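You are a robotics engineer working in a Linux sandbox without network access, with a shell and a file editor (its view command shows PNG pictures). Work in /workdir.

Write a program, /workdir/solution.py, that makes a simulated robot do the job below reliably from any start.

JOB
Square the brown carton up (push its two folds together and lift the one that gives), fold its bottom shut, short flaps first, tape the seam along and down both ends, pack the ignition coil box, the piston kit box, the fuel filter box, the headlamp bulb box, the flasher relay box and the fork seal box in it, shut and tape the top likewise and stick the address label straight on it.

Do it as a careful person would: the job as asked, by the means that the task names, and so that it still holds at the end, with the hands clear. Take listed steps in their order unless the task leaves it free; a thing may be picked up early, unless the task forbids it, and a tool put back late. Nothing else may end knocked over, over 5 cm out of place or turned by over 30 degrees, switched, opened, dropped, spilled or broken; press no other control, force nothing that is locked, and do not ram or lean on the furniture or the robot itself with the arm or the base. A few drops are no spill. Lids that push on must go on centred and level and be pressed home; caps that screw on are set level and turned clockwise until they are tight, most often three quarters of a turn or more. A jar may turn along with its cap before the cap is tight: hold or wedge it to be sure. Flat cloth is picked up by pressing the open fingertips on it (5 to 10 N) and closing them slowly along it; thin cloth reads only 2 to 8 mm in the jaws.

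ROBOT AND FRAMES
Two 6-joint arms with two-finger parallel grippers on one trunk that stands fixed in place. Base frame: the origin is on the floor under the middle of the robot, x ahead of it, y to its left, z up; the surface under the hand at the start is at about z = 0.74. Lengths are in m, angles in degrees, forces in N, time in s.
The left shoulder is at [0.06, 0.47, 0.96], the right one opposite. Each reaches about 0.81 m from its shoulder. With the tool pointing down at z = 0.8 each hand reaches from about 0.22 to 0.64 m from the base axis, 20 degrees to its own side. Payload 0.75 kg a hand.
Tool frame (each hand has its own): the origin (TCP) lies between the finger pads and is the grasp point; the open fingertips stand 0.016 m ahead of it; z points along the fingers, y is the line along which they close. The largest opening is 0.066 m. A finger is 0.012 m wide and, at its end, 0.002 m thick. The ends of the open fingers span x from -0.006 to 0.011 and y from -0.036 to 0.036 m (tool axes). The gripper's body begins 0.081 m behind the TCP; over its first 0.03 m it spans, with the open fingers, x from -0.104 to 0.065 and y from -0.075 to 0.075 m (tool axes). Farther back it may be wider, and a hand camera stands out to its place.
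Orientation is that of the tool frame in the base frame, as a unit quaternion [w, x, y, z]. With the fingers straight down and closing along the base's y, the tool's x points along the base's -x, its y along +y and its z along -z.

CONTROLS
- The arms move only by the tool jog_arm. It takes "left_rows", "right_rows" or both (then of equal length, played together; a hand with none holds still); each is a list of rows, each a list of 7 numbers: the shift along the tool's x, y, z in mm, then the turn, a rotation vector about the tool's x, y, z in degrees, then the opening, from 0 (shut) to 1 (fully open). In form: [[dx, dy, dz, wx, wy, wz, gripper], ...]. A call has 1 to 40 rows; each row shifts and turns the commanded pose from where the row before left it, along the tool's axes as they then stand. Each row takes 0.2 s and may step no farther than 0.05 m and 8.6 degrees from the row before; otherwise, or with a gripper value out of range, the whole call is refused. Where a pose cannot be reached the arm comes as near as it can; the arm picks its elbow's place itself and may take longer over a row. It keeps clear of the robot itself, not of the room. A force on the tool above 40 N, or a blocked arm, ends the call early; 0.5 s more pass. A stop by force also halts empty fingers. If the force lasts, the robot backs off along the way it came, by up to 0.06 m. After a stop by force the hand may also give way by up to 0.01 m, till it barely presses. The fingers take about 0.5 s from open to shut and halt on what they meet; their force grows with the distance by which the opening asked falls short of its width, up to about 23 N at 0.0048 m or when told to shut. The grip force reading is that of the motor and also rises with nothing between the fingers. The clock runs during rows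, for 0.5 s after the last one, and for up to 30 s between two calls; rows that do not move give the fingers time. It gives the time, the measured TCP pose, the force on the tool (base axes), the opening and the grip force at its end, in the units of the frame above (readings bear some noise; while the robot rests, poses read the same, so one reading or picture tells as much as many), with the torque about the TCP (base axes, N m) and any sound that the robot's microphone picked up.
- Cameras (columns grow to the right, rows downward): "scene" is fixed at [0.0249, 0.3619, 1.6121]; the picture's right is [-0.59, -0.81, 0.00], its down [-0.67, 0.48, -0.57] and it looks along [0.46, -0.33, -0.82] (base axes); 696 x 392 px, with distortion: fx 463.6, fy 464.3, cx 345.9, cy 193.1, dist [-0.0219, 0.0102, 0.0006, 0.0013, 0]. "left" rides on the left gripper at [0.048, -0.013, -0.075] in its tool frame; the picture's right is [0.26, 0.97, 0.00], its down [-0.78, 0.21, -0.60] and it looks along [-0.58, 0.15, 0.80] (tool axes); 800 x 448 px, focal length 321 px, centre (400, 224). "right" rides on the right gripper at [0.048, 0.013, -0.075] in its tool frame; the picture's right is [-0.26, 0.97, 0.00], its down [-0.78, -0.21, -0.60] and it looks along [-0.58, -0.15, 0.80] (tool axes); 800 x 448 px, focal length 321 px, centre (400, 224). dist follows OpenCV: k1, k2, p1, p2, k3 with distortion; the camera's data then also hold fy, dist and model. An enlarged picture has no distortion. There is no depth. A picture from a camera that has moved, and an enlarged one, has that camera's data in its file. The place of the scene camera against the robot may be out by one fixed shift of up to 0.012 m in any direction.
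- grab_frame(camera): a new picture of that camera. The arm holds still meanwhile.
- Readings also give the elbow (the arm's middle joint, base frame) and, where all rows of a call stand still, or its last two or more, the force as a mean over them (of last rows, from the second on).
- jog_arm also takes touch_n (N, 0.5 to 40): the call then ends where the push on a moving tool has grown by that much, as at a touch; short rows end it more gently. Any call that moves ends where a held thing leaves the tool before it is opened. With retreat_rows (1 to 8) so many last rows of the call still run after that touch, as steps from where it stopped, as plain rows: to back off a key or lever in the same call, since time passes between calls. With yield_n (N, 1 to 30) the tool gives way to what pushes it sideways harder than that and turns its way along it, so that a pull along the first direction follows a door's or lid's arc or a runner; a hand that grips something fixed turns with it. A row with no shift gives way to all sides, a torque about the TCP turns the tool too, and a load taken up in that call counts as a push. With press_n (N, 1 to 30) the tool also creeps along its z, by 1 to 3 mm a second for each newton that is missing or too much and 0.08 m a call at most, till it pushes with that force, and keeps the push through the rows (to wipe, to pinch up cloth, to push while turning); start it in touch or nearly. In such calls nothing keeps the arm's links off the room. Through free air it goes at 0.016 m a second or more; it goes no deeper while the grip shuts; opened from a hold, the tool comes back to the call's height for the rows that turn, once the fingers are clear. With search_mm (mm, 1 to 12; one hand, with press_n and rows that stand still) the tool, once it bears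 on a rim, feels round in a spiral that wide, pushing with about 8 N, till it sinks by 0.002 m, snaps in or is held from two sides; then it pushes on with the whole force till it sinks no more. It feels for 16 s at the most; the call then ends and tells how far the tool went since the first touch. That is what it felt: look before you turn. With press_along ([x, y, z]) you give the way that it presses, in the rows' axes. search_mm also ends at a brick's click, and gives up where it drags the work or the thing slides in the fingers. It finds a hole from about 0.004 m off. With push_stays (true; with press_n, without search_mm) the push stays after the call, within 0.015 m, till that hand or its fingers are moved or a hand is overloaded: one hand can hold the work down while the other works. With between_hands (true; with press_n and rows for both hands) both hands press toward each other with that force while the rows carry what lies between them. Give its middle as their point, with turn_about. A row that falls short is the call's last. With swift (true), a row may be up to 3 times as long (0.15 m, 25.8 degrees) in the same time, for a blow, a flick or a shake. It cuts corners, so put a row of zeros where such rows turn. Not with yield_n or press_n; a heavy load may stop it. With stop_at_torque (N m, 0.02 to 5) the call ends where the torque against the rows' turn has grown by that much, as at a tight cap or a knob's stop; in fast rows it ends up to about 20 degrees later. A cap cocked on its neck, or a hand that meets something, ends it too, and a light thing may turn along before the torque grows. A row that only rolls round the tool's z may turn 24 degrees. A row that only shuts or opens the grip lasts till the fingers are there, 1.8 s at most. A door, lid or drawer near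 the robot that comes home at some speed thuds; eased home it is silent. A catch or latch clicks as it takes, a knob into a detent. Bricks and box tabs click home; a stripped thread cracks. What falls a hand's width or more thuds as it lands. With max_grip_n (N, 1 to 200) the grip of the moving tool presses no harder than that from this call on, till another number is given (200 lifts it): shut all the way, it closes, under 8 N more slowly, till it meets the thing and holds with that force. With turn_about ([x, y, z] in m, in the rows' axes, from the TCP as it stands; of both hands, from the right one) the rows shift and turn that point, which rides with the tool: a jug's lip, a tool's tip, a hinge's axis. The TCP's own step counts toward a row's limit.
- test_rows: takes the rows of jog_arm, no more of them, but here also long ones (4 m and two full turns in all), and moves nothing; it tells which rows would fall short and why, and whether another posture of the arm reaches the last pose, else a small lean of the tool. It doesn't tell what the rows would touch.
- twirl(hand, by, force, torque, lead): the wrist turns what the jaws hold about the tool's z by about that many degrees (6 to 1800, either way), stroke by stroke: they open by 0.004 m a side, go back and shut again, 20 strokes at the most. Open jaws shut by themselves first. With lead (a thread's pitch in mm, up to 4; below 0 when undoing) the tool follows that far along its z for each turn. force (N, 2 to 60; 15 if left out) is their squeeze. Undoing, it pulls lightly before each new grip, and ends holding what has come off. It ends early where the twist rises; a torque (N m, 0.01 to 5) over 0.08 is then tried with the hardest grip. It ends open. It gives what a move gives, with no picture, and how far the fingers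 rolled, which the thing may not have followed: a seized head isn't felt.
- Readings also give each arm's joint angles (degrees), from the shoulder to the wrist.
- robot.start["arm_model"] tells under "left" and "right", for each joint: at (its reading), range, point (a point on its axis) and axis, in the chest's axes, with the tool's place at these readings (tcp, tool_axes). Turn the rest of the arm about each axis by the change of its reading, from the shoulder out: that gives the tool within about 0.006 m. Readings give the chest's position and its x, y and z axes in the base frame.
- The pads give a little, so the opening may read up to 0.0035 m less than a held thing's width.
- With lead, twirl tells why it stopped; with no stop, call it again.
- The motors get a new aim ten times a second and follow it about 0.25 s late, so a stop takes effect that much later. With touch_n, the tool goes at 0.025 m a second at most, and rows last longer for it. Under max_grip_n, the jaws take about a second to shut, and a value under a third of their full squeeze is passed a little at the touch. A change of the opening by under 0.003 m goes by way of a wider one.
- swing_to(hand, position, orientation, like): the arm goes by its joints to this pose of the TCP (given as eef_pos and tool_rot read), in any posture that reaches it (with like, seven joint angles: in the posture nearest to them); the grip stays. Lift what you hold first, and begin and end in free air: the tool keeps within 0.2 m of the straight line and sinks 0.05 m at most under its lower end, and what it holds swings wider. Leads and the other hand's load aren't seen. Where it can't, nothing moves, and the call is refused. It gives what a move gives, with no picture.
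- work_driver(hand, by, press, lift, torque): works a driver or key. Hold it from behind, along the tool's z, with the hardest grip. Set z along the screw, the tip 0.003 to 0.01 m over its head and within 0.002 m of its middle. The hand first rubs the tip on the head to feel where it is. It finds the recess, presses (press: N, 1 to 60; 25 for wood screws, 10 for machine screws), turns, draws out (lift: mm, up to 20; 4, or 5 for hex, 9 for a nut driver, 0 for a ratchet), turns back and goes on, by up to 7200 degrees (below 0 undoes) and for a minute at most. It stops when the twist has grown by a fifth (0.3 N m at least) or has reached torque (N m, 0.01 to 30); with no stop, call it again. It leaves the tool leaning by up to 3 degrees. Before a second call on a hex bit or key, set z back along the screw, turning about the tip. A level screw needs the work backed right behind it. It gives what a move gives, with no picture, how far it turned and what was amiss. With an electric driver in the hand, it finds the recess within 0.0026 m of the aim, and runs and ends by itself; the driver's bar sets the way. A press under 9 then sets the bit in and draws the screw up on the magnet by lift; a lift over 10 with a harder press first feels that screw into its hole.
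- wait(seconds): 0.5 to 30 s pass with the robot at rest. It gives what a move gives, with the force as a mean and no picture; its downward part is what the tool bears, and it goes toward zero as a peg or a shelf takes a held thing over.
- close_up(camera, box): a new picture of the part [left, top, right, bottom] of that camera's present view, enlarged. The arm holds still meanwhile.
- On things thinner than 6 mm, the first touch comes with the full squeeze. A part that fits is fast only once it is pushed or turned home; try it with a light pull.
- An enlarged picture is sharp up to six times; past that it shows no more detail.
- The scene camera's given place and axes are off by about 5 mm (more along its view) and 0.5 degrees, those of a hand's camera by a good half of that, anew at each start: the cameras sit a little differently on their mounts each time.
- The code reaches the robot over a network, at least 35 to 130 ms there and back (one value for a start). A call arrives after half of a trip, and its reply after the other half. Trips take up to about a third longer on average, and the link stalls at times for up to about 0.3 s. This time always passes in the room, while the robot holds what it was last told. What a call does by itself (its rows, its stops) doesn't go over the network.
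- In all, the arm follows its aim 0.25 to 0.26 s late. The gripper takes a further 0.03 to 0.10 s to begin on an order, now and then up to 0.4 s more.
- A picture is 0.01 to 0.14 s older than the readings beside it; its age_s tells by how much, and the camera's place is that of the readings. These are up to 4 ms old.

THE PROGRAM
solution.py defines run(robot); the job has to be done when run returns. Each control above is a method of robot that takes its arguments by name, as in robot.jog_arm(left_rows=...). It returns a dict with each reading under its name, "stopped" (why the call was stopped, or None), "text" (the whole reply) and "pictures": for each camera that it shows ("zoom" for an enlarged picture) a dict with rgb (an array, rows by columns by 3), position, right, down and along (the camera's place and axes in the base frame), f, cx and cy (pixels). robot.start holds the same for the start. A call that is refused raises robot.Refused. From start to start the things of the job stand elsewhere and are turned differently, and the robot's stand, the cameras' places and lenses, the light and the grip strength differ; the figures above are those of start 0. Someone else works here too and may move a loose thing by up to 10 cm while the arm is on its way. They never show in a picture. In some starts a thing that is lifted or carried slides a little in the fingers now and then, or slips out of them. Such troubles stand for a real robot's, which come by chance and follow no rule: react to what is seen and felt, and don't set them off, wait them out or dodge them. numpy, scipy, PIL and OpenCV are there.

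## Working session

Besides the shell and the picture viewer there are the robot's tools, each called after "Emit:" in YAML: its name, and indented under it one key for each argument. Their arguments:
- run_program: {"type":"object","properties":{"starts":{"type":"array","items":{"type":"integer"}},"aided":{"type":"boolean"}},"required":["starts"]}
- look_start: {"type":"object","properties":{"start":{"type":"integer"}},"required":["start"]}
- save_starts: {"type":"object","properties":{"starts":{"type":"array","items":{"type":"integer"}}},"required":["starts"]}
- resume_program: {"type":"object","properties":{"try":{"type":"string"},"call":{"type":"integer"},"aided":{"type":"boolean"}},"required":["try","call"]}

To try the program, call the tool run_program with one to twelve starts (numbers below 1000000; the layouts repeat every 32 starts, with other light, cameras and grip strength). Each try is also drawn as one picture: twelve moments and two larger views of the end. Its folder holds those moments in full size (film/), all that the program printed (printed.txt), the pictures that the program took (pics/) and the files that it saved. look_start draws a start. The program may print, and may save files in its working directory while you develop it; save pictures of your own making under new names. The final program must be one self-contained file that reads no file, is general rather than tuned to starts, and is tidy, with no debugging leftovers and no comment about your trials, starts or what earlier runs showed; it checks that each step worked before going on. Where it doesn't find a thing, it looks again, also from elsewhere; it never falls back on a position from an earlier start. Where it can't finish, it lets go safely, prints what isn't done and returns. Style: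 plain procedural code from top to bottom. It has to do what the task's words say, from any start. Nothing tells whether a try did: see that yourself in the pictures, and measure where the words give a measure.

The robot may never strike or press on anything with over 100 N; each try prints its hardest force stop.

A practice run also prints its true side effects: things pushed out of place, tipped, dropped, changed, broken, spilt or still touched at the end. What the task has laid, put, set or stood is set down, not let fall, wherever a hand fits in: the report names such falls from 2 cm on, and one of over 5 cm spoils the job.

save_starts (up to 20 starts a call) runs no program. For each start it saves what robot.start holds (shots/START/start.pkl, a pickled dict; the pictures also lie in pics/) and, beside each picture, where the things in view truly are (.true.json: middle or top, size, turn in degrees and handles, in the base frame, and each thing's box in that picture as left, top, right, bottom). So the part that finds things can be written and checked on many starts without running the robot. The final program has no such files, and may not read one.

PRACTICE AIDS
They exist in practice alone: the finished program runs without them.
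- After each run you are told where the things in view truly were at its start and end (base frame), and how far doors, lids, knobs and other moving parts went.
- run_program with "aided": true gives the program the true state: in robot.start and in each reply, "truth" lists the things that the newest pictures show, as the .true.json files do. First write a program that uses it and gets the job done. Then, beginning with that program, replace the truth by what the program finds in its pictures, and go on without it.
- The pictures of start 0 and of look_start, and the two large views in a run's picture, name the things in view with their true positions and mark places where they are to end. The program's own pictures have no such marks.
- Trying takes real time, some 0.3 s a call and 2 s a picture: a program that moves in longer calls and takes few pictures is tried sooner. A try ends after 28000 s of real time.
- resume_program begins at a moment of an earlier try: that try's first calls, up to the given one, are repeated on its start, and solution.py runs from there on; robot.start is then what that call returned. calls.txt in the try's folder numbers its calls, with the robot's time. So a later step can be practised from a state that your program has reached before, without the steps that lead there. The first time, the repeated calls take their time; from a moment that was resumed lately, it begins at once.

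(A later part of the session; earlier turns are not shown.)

View /workdir/view/a.png

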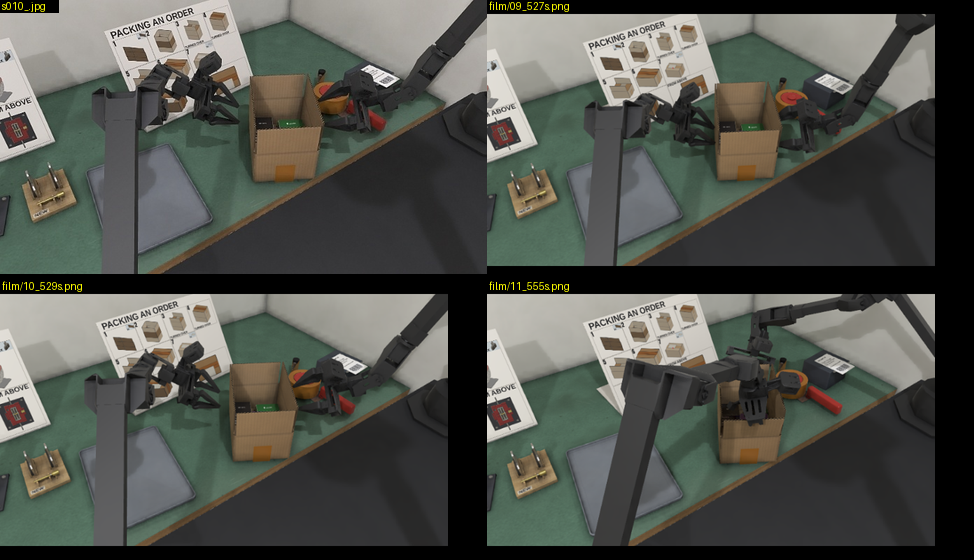

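```bash
cd /workdir; ls; ls src exp runs | head -150; wc -l src/*.py
```

```text
exp
old
pics
runs
shots
solution.py
src
start0
tools
view
exp:
e1.py
e10.py
e11.py
e12.py
e13.py
e14.py
e15.py
e16.py
e17.py
e18.py
e19.py
e2.py
e20.py
e21.py
e22.py
e23.py
e24.py
e25.py
e26.py
e27.py
e28.py
e29.py
e3.py
e30.py
e31.py
e32.py
e33.py
e34.py
e35.py
e36.py
e37.py
e38.py
e39.py
e4.py
e40.py
e5.py
e6.py
e7.py
e8.py
e9.py
lib0.py
lib1.py
lib2.py
lib3.py

runs:
003_start0
004_start0
005_start0
006_start0
006_start1
006_start3
006_start5
007_start0
008_start0
009_start0
009_start3
010_start0
010_start3
011_start0
012_start0
012_start3
013_start0
014_start0
015_start0
016_start0
017_start0
018_start0
019_start0
020_start0
021_start0
022_start0
023_start0
024_start0
024_start1
024_start3
024_start5
025_start0
025_start1
025_start3
025_start5
026_start1
026_start5
027_start1
027_start3
027_start5
028_start1
028_start3
029_start1
030_start3
031_start1
032_start3
033_start1
034_start3
035_start1
035_start3
036_start1
036_start3
037_start3
038_start3
039_start3
040_start3
041_start3
042_start3
043_start3
044_start3
045_start3
046_start3
047_start3
048_start3
049_start3
049_start5
050_start3
050_start5
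051_start3
051_start5
052_start3
052_start5
053_start3
054_start3
055_start3
056_start3
057_start3
058_start3
059_start3
060_start3
061_start3
062_start3
063_start3
064_start3
065_start3
066_start3
067_start3

src:
base0.py
carton.py
dev.py
geom.py
kin.py
move.py
pack.py
see0.py
shut.py
tape.py
   25 src/base0.py
   68 src/carton.py
   81 src/dev.py
   11 src/geom.py
   85 src/kin.py
  263 src/move.py
   55 src/pack.py
   41 src/see0.py
   81 src/shut.py
  141 src/tape.py
  851 total
```

```bash
cd /workdir; cat src/kin.py src/geom.py src/move.py
```

```text
import time, pickle, re
import numpy as np
import cv2
from scipy.spatial.transform import Rotation as Rot

HANDS = ('left', 'right')
SHOULDER = {'left': np.array([0.06, 0.47, 0.96]), 'right': np.array([0.06, -0.47, 0.96])}
JOINT_SIGN = {'left': np.array([-1, 1, 1, -1, 1, -1]), 'right': np.ones(6)}
JOINT_LOW = np.radians([-175, -104, -88, -175, -105, -175])
JOINT_HIGH = np.radians([175, 70, 88, 175, 126, 175])
UPPER_ARM = np.array([0.05955, 0.0, 0.3])
FOREARM, WRIST_TO_TCP = 0.3, 0.1998
TOOL_AT_ZERO = np.array([[0.0, 0, 1], [0, 1, 0], [-1, 0, 0]])
EX, EY, EZ = np.eye(3)
S = {}

def unit(v):
    v = np.asarray(v, float)
    return v / np.linalg.norm(v)

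def rx(a):
    c, s = np.cos(a), np.sin(a)
    return np.array([[1, 0, 0], [0, c, -s], [0, s, c]])

def ry(a):
    c, s = np.cos(a), np.sin(a)
    return np.array([[c, 0, s], [0, 1, 0], [-s, 0, c]])

def rz(a):
    c, s = np.cos(a), np.sin(a)
    return np.array([[c, -s, 0], [s, c, 0], [0, 0, 1]])

def rotvec(v):
    return cv2.Rodrigues(np.asarray(v, float))[0]

def logrot(R):
    return Rot.from_matrix(R).as_rotvec()

def tool(z, x):
    z = unit(z)
    x = unit(np.asarray(x, float) - z * (np.asarray(x, float) @ z))
    return np.column_stack([x, np.cross(z, x), z])

def chain(hand, q):
    R1 = rz(q[0]); R2 = R1 @ ry(q[1]); R3 = R2 @ ry(q[2]); R4 = R3 @ rx(q[3]); R5 = R4 @ ry(q[4]); R6 = R5 @ rx(q[5])
    shoulder = SHOULDER[hand]
    elbow = shoulder + R2 @ UPPER_ARM
    wrist = elbow + R3[:, 0] * FOREARM
    points = np.array([shoulder, shoulder, elbow, wrist, wrist, wrist])
    axes = np.array([EZ, R1[:, 1], R1[:, 1], R3[:, 0], R4[:, 1], R5[:, 0]])
    return wrist + R5[:, 0] * WRIST_TO_TCP, R6 @ TOOL_AT_ZERO, points, axes

def fk(hand, q):
    return chain(hand, q)[:2]

def jacobian(hand, q):
    p, R, points, axes = chain(hand, q)
    return np.vstack([np.cross(axes, p - points).T, axes.T])

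def ik(hand, p, R, near):
    w = p - R[:, 2] * WRIST_TO_TCP - SHOULDER[hand]
    upper = np.linalg.norm(UPPER_ARM)
    r, d = np.hypot(w[0], w[1]), np.linalg.norm(w)
    if d > upper + FOREARM - 0.002:
        return None
    q1 = np.arctan2(w[1], w[0])
    rise = np.arctan2(w[2], r) + np.arccos((upper ** 2 + d * d - FOREARM ** 2) / (2 * upper * d))
    q2 = np.arctan2(UPPER_ARM[2], UPPER_ARM[0]) - rise
    q3 = -np.arctan2(w[2] - upper * np.sin(rise), r - upper * np.cos(rise)) - q2
    M = (rz(q1) @ ry(q2 + q3)).T @ R @ TOOL_AT_ZERO.T
    options = []
    for s in (1, -1):
        q = np.array([q1, q2, q3, np.arctan2(s * M[1, 0], -s * M[2, 0]), s * np.arccos(np.clip(M[0, 0], -1, 1)), np.arctan2(s * M[0, 1], s * M[0, 2])])
        options.append(near + (q - near + np.pi) % (2 * np.pi) - np.pi)
    return min(options, key=lambda q: np.abs(q - near).sum())

def margin(q):
    return -9.0 if q is None else np.degrees(min((q - JOINT_LOW).min(), (JOINT_HIGH - q).min()))

def quat_mat(q):
    return Rot.from_quat([q[1], q[2], q[3], q[0]]).as_matrix()

def read_joints(hand, reply):
    a = np.array(reply[hand + '_joint angles'], float)[[0, 1, 3, 4, 5, 6]]
    return np.radians(a - [0, 0, 90, 0, 0, 0]) * JOINT_SIGN[hand]

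def spheres(hand, q, width):
    p, R, points, axes = chain(hand, q)
    balls = [(x, s * (width / 2 + y), z, r) for s in (-1, 1) for x, y, z, r in
             ((0.0025, 0.002, 0.012, 0.005), (0.002, 0.007, -0.003, 0.009), (0.001, 0.013, -0.026, 0.014), (0, 0.02, -0.056, 0.021))]
    balls += [(0, y, -0.098, 0.021) for y in (-0.052, -0.026, 0, 0.026, 0.052)]
    balls += [(-0.08, 0, -0.112, 0.029), (-0.045, 0, -0.115, 0.02), (0.052, -0.013 * np.sign(SHOULDER[hand][1]), -0.08, 0.016),
              (0, 0, -0.13, 0.033), (0, 0, -0.165, 0.033), (0, 0, -0.2, 0.036)]
    balls = np.vstack([balls, S['load'][hand]])
    arm = [points[3] + (points[2] - points[3]) * t for t in (0.2, 0.4, 0.6, 0.8, 1.0)]
    return np.vstack([p + balls[:, :3] @ R.T, arm]), np.append(balls[:, 3], [0.036] * 5)

MAX_OPENING = 0.066
TABLE = 0.74
STIFFNESS = np.array([64.0, 400, 340, 38, 60, 15])
FULL_REACH = 0.6
CLUTTER_TOP, SIDE_WALL, BACK_CARD, CARD_TOP = 0.81, -0.55, 0.64, 1.05
TRUNK, BASE_FRONT, BASE_TOP = 0.04, 0.21, 0.83

class Trouble(Exception):
    pass

def begin(robot):
    S['robot'], S['sounds'], S['solids'], S['load'] = robot, '', [], {h: np.zeros((0, 4)) for h in HANDS}
    S['offset'] = {h: np.zeros(6) for h in HANDS}
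    S['grip'] = {h: 1.0 for h in HANDS}
    S['weight'] = {h: (0.0, np.zeros(3)) for h in HANDS}
    S['contact'] = {h: np.array([0.0025, 0, 0.016]) for h in HANDS}
    S['aim'], S['cmd'], S['lag'], S['q'], S['push'] = {}, {}, {}, {}, {}
    take_reply(robot.start)
    for h in HANDS:
        aim_here(h)

def take_reply(reply):
    S['reply'] = reply
    S['sounds'] += ' '.join(re.findall(r'heard:(.*)', reply['text']))
    for h in HANDS:
        listed = read_joints(h, reply)
        solved = ik(h, np.array(reply[h + '_eef_pos']), quat_mat(reply[h + '_tool_rot']), listed)
        S['q'][h] = listed if solved is None or np.abs(solved - listed).max() > 0.004 else solved
    return reply

def sag_and_friction(hand, q):
    p, R, points, axes = chain(hand, q)
    lever = lambda x: np.einsum('ij,ij->i', np.cross(x - points, -EZ), axes)
    g = 0.5 * (lever(points[2]) * [0, 1, 0, 0, 0, 0] + lever(points[3]) + lever(p))
    sag = g * [0, -1.8, -1.0, -4.5, -3.2, 0] - [0, 0, 0.15, 0, 0, 0]
    weight, middle = S['weight'][hand]
    return np.radians(sag) - weight * lever(p + R @ middle) / STIFFNESS, np.radians([0.15, 0.22 + abs(g[1]), 0.48, 0.27, 0.28, 0.2])

def aim_here(hand):
    S['aim'][hand] = S['q'][hand].copy()
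    S['cmd'][hand] = S['q'][hand].copy()
    S['lag'][hand], S['push'][hand] = np.zeros(6), np.zeros(3)

def compliance(hand, q):
    p, R, points, axes = chain(hand, q + S['offset'][hand])
    return np.cross(axes, p + R @ S['contact'][hand] - points) / STIFFNESS[:, None]

def command(hand):
    q = S['aim'][hand]
    return np.clip(q + S['lag'][hand] + compliance(hand, q) @ S['push'][hand] + sag_and_friction(hand, q)[0], JOINT_LOW, JOINT_HIGH)

def resync(hand):
    q = command(hand)
    p, R = fk(hand, q)
    angles = np.insert(np.degrees(q * JOINT_SIGN[hand]) + [0, 0, 90, 0, 0, 0], 2, 0.0)
    try:
        take_reply(S['robot'].swing_to(hand=hand, position=p.tolist(), orientation=Rot.from_matrix(R).as_quat()[[3, 0, 1, 2]].tolist(), like=angles.tolist()))
    except S['robot'].Refused:
        q = S['q'][hand].copy(); note('resync refused', hand)
    S['cmd'][hand] = q

def pose(hand):
    return fk(hand, S['q'][hand] + S['offset'][hand])

def aimed(hand):
    return fk(hand, S['aim'][hand] + S['offset'][hand])

def between(a, b, t):
    return a[0] + (b[0] - a[0]) * t, a[1] @ rotvec(logrot(a[1].T @ b[1]) * t)

def joint_path(hand, poses):
    q = S['aim'][hand] + S['offset'][hand]
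    path = []
    for p, R in poses:
        q = ik(hand, p, R, q)
        if margin(q) < -0.5:
            raise Trouble('%s hand cannot reach %s %s %s' % (hand, np.round(p, 3), np.round(R.T, 2).tolist(), q if q is None else np.degrees(q).round()))
        path.append(q - S['offset'][hand])
    return path

def rows_between(hand, a, b, parts=1):
    a, b = fk(hand, a), fk(hand, b)
    poses = [between(a, b, i / parts) for i in range(parts + 1)]
    return [[float(v) for v in (*R0.T @ (p1 - p0) * 1000, *np.degrees(logrot(R0.T @ R1)), S['grip'][hand])] for (p0, R0), (p1, R1) in zip(poses, poses[1:])]

def send(rows, **options):
    """Plays the rows; gives None, or the number of the row in which the robot stopped."""
    total = len(next(iter(rows.values())))
    size = int(np.ceil(total / np.ceil(total / 40)))
    for first in range(0, total, size):
        reply = take_reply(S['robot'].jog_arm(**{h + '_rows': r[first:first + size] for h, r in rows.items()}, **options))
        why = reply['stopped'] or ''.join(re.findall(r'.*out of reach.*', reply['text']))
        if why:
            note('stopped', why[:150]) #dev
            S['stop'] = why
            for h in rows:
                aim_here(h)
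            for h in HANDS:
                resync(h)
            row = re.search(r'row (\d+)', why)
            return first + (int(row.group(1)) - 1 if row else 0)

def play(paths, grips=None, push=None, again=True, **options):
    commands, rows, step_of_row = {}, {h: [] for h in paths}, []
    grips = grips or {h: [S['grip'][h]] * len(path) for h, path in paths.items()}
    for h, path in paths.items():
        commands[h] = [S['cmd'][h]]
        first, last = S['push'][h], (push or {}).get(h, np.zeros(3))
        for k, q in enumerate(path):
            friction = sag_and_friction(h, q)[1]
            S['push'][h] = first + (last - first) * min(1, (k + 1) / min(len(path), 6))
            S['lag'][h] = np.clip(S['lag'][h] + (q - S['aim'][h]) * 3, -friction, friction)
            S['aim'][h] = q
            commands[h].append(command(h))
        S['cmd'][h] = commands[h][-1]
    for k in range(len(next(iter(paths.values())))):
        steps = [(fk(h, c[k]), fk(h, c[k + 1])) for h, c in commands.items()]
        parts = 1 + int(max(max(np.linalg.norm(b[0] - a[0]) / 0.048, np.degrees(np.linalg.norm(logrot(a[1].T @ b[1]))) / 8.4) for a, b in steps))
        step_of_row += [k] * parts
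        for h in paths:
            S['grip'][h] = grips[h][k]
            rows[h] += rows_between(h, commands[h][k], commands[h][k + 1], parts)
    row = send(rows, **options)
    if row is None or 'as was asked' in S['stop']:
        return row is None
    if 'left the' in S['stop'] or not again:
        raise Trouble(S['stop'])
    k = step_of_row[min(row, len(step_of_row) - 1)]
    lead_in = {h: list(np.linspace(S['aim'][h], path[k], 6)[1:]) for h, path in paths.items()}
    rest = {h: lead_in[h] + [q for a, b in zip(path[k:], path[k + 1:]) for q in ((a + b) / 2, b)] for h, path in paths.items()}
    return play(rest, {h: [g[k]] * 5 + list(np.repeat(g[k + 1:], 2)) for h, g in grips.items()}, push, again=False, **options)

def move(left=None, right=None, speed=0.2, **options):
    goals = {h: g if isinstance(g, list) else [g] for h, g in zip(HANDS, (left, right)) if g is not None}
    poses, grips = {h: [] for h in goals}, {h: [] for h in goals}
    last = {h: aimed(h) for h in goals}
    grip = dict(S['grip'])
    for k in range(max(len(g) for g in goals.values())):
        step = {h: g[min(k, len(g) - 1)] for h, g in goals.items()}
        n = max(max(np.linalg.norm(w[0] - last[h][0]) / (0.2 * speed),
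                    np.degrees(np.linalg.norm(logrot(last[h][1].T @ w[1]))) / min(7.5, 60 * speed)) for h, w in step.items())
        n = max(1, int(np.ceil(n - 1e-6)))
        for h, w in step.items():
            grip[h] = w[2] if len(w) > 2 else grip[h]
            poses[h] += [between(last[h], (np.array(w[0], float), w[1]), (i + 1) / n) for i in range(n)]
            grips[h] += [grip[h]] * n
            last[h] = (np.array(w[0], float), w[1])
    return play({h: joint_path(h, poses[h]) for h in goals}, grips, **options)

def room(hand, q, waypoints):
    least = margin(q)
    for a, b in zip(waypoints, waypoints[1:]):
        for t in np.linspace(0.1, 1, 10):
            if least > -1:
                q = ik(hand, *between(a, b, t), q)
                least = min(least, margin(q))
    return least

def gaps(hand, q, other):
    centres, radii = spheres(hand, q, S['grip'][hand] * MAX_OPENING)
    found = [(centres[:, 2] - radii).min() - CLUTTER_TOP, (centres[:, 1] - radii).min() - SIDE_WALL, (centres[:, 0] - radii).min() - TRUNK,
             np.maximum(centres[:, 0] - radii - BASE_FRONT, centres[:, 2] - radii - BASE_TOP).min(),
             np.maximum(BACK_CARD - centres[:, 0] - radii, centres[:, 2] - radii - CARD_TOP).min(),
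             (np.linalg.norm(centres[:, None] - other[0], axis=2) - radii[:, None] - other[1]).min() - 0.02,
             2 * (FULL_REACH - np.linalg.norm(chain(hand, q)[2][3] - SHOULDER[hand]))]
    for middle, axes, half in S['solids']:
        beyond = np.abs((centres - middle) @ axes) - half
        found.append((np.linalg.norm(np.maximum(beyond, 0), axis=1) + np.minimum(beyond.max(axis=1), 0) - radii).min())
    return np.array(found)

def joint_steps(corners, step):
    way = np.append(0, np.cumsum(np.abs(np.diff(corners, axis=0)).max(axis=1) + 1e-9))
    at = np.linspace(0, way[-1], 2 + int(way[-1] / step))[1:]
    return list(np.column_stack([np.interp(at, way, joint) for joint in np.transpose(corners)]))

def route(hand, start, goal):
    """Joint-space corners of a way that keeps clear of the known things: two random trees, then shortcuts."""
    name = HANDS[hand == 'left']
    other = spheres(name, S['aim'][name] + S['offset'][name], S['grip'][name] * MAX_OPENING)
    ends = [(q, gaps(hand, q, other) - 0.003) for q in (start, goal)]
    reach = np.array([0.5, 0.5, 0.4, 0.15, 0.2, 0.08])

    def free(a, b):
        steps = joint_steps([a, b], 0.06)
        for q in steps[::-4] + steps:
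            need = np.minimum.reduce([np.minimum(0.02, gap + 0.12 * np.linalg.norm((q - end) * reach)) for end, gap in ends])
            if (gaps(hand, q, other) < need).any():
                return False
        return True

    def grow(tree, target, most):
        way = min(tree, key=lambda way: np.linalg.norm((way[-1] - target) * reach))
        q = way[-1] + (target - way[-1]) * min(1, most / (np.linalg.norm((way[-1] - target) * reach) + 1e-9))
        if free(way[-1], q):
            tree.append(way + [q])
            return tree[-1]

    dice, trees, corners = np.random.default_rng(0), ([[start]], [[goal]]), [start, goal] if free(start, goal) else None
    for k in range(3000):
        if corners:
            break
        sample = start + (goal - start) * dice.random() + dice.normal([0, -0.3, 0, 0, 0, 0], [0.25, 0.4, 0.4, 0.5, 0.5, 0.6]) * min(2, 0.7 + k / 500)
        out = grow(trees[k % 2], np.clip(sample, JOINT_LOW + 0.05, JOINT_HIGH - 0.05), 0.08)
        back = out and grow(trees[1 - k % 2], out[-1], 9)
        corners = back and (out + back[-2::-1])[::1 - 2 * (k % 2)]
    if not corners:
        raise Trouble('no free way for the %s hand' % hand)
    for _ in range(25 * (len(corners) > 2)):
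        if len(corners) > 2:
            i, j = sorted(dice.choice(len(corners) - 1, 2, replace=False))
            a, b = (corners[k] + (corners[k + 1] - corners[k]) * dice.random() for k in (i, j))
            corners = corners[:i + 1] + [a, b] + corners[j + 1:] if free(a, b) else corners
    return corners

def swing(left=None, right=None, speed=1.0):
    for hand, goal in zip(HANDS, (left, right)):
        if goal is None:
            continue
        waypoints = goal if isinstance(goal, list) else [goal]
        start = S['aim'][hand] + S['offset'][hand]
        q = ik(hand, *waypoints[0][:2], start)
        if q is None:
            raise Trouble('%s hand cannot reach %s' % (hand, np.round(waypoints[0][0], 3)))
        options = [(q + np.pi) % (2 * np.pi) - np.pi for q in (q, q * [1, 1, 1, 1, -1, 1] + [0, 0, 0, np.pi, 0, np.pi])]
        end = max(options, key=lambda q: min(room(hand, q, waypoints), 10) * 5 - np.degrees(np.abs(q - start).max()) * 0.1)
        t0 = time.process_time() #dev
        path = [q - S['offset'][hand] for q in joint_steps(route(hand, start, end), 0.09 * speed)]
        if time.process_time() - t0 > 1.5 or len(path) > 45: note('SLOW route', hand, len(path), round(time.process_time() - t0, 1)) #dev
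        opening = waypoints[0][2] if len(waypoints[0]) > 2 else S['grip'][hand]
        if not play({hand: path}, {hand: [S['grip'][hand]] * (len(path) - 1) + [opening]}):
            return False
    return True

def grip(left=None, right=None, rows=3, **options):
    goals = {h: g for h, g in zip(HANDS, (left, right)) if g is not None}
    return play({h: [S['aim'][h]] * rows for h in goals}, {h: [g] * rows for h, g in goals.items()}, **options)

def settle(*hands, tolerance=0.0015, tries=3):
    for _ in range(tries):
        off = [h for h in hands if tolerance < np.linalg.norm(pose(h)[0] - aimed(h)[0]) < 0.02]
        if not off:
            return
        rows = {}
        for h in off:
            sag, friction = sag_and_friction(h, S['aim'][h])
            error = S['aim'][h] - S['q'][h]
            held = S['cmd'][h] - S['q'][h] - sag
            push = np.where(held * error > 0, np.maximum(np.abs(held), 0.7 * friction), 0.85 * friction) * np.sign(error)
            cmd = np.where(np.abs(error) > 0.001, S['aim'][h] + sag + push, S['cmd'][h])
            rows[h] = rows_between(h, S['cmd'][h], cmd)
            S['cmd'][h], S['lag'][h] = cmd, np.clip(cmd - S['aim'][h] - sag, -friction, friction)
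        if send(rows) is not None:
            return

def felt(hand):
    q = S['q'][hand]
    return np.linalg.lstsq(compliance(hand, q), S['cmd'][hand] - q - S['lag'][hand] - sag_and_friction(hand, q)[0], rcond=None)[0]

def heard(sound):
    """Whether the sound came since the last time of asking."""
    sounds, S['sounds'] = S['sounds'], ''
    return sound in sounds
```

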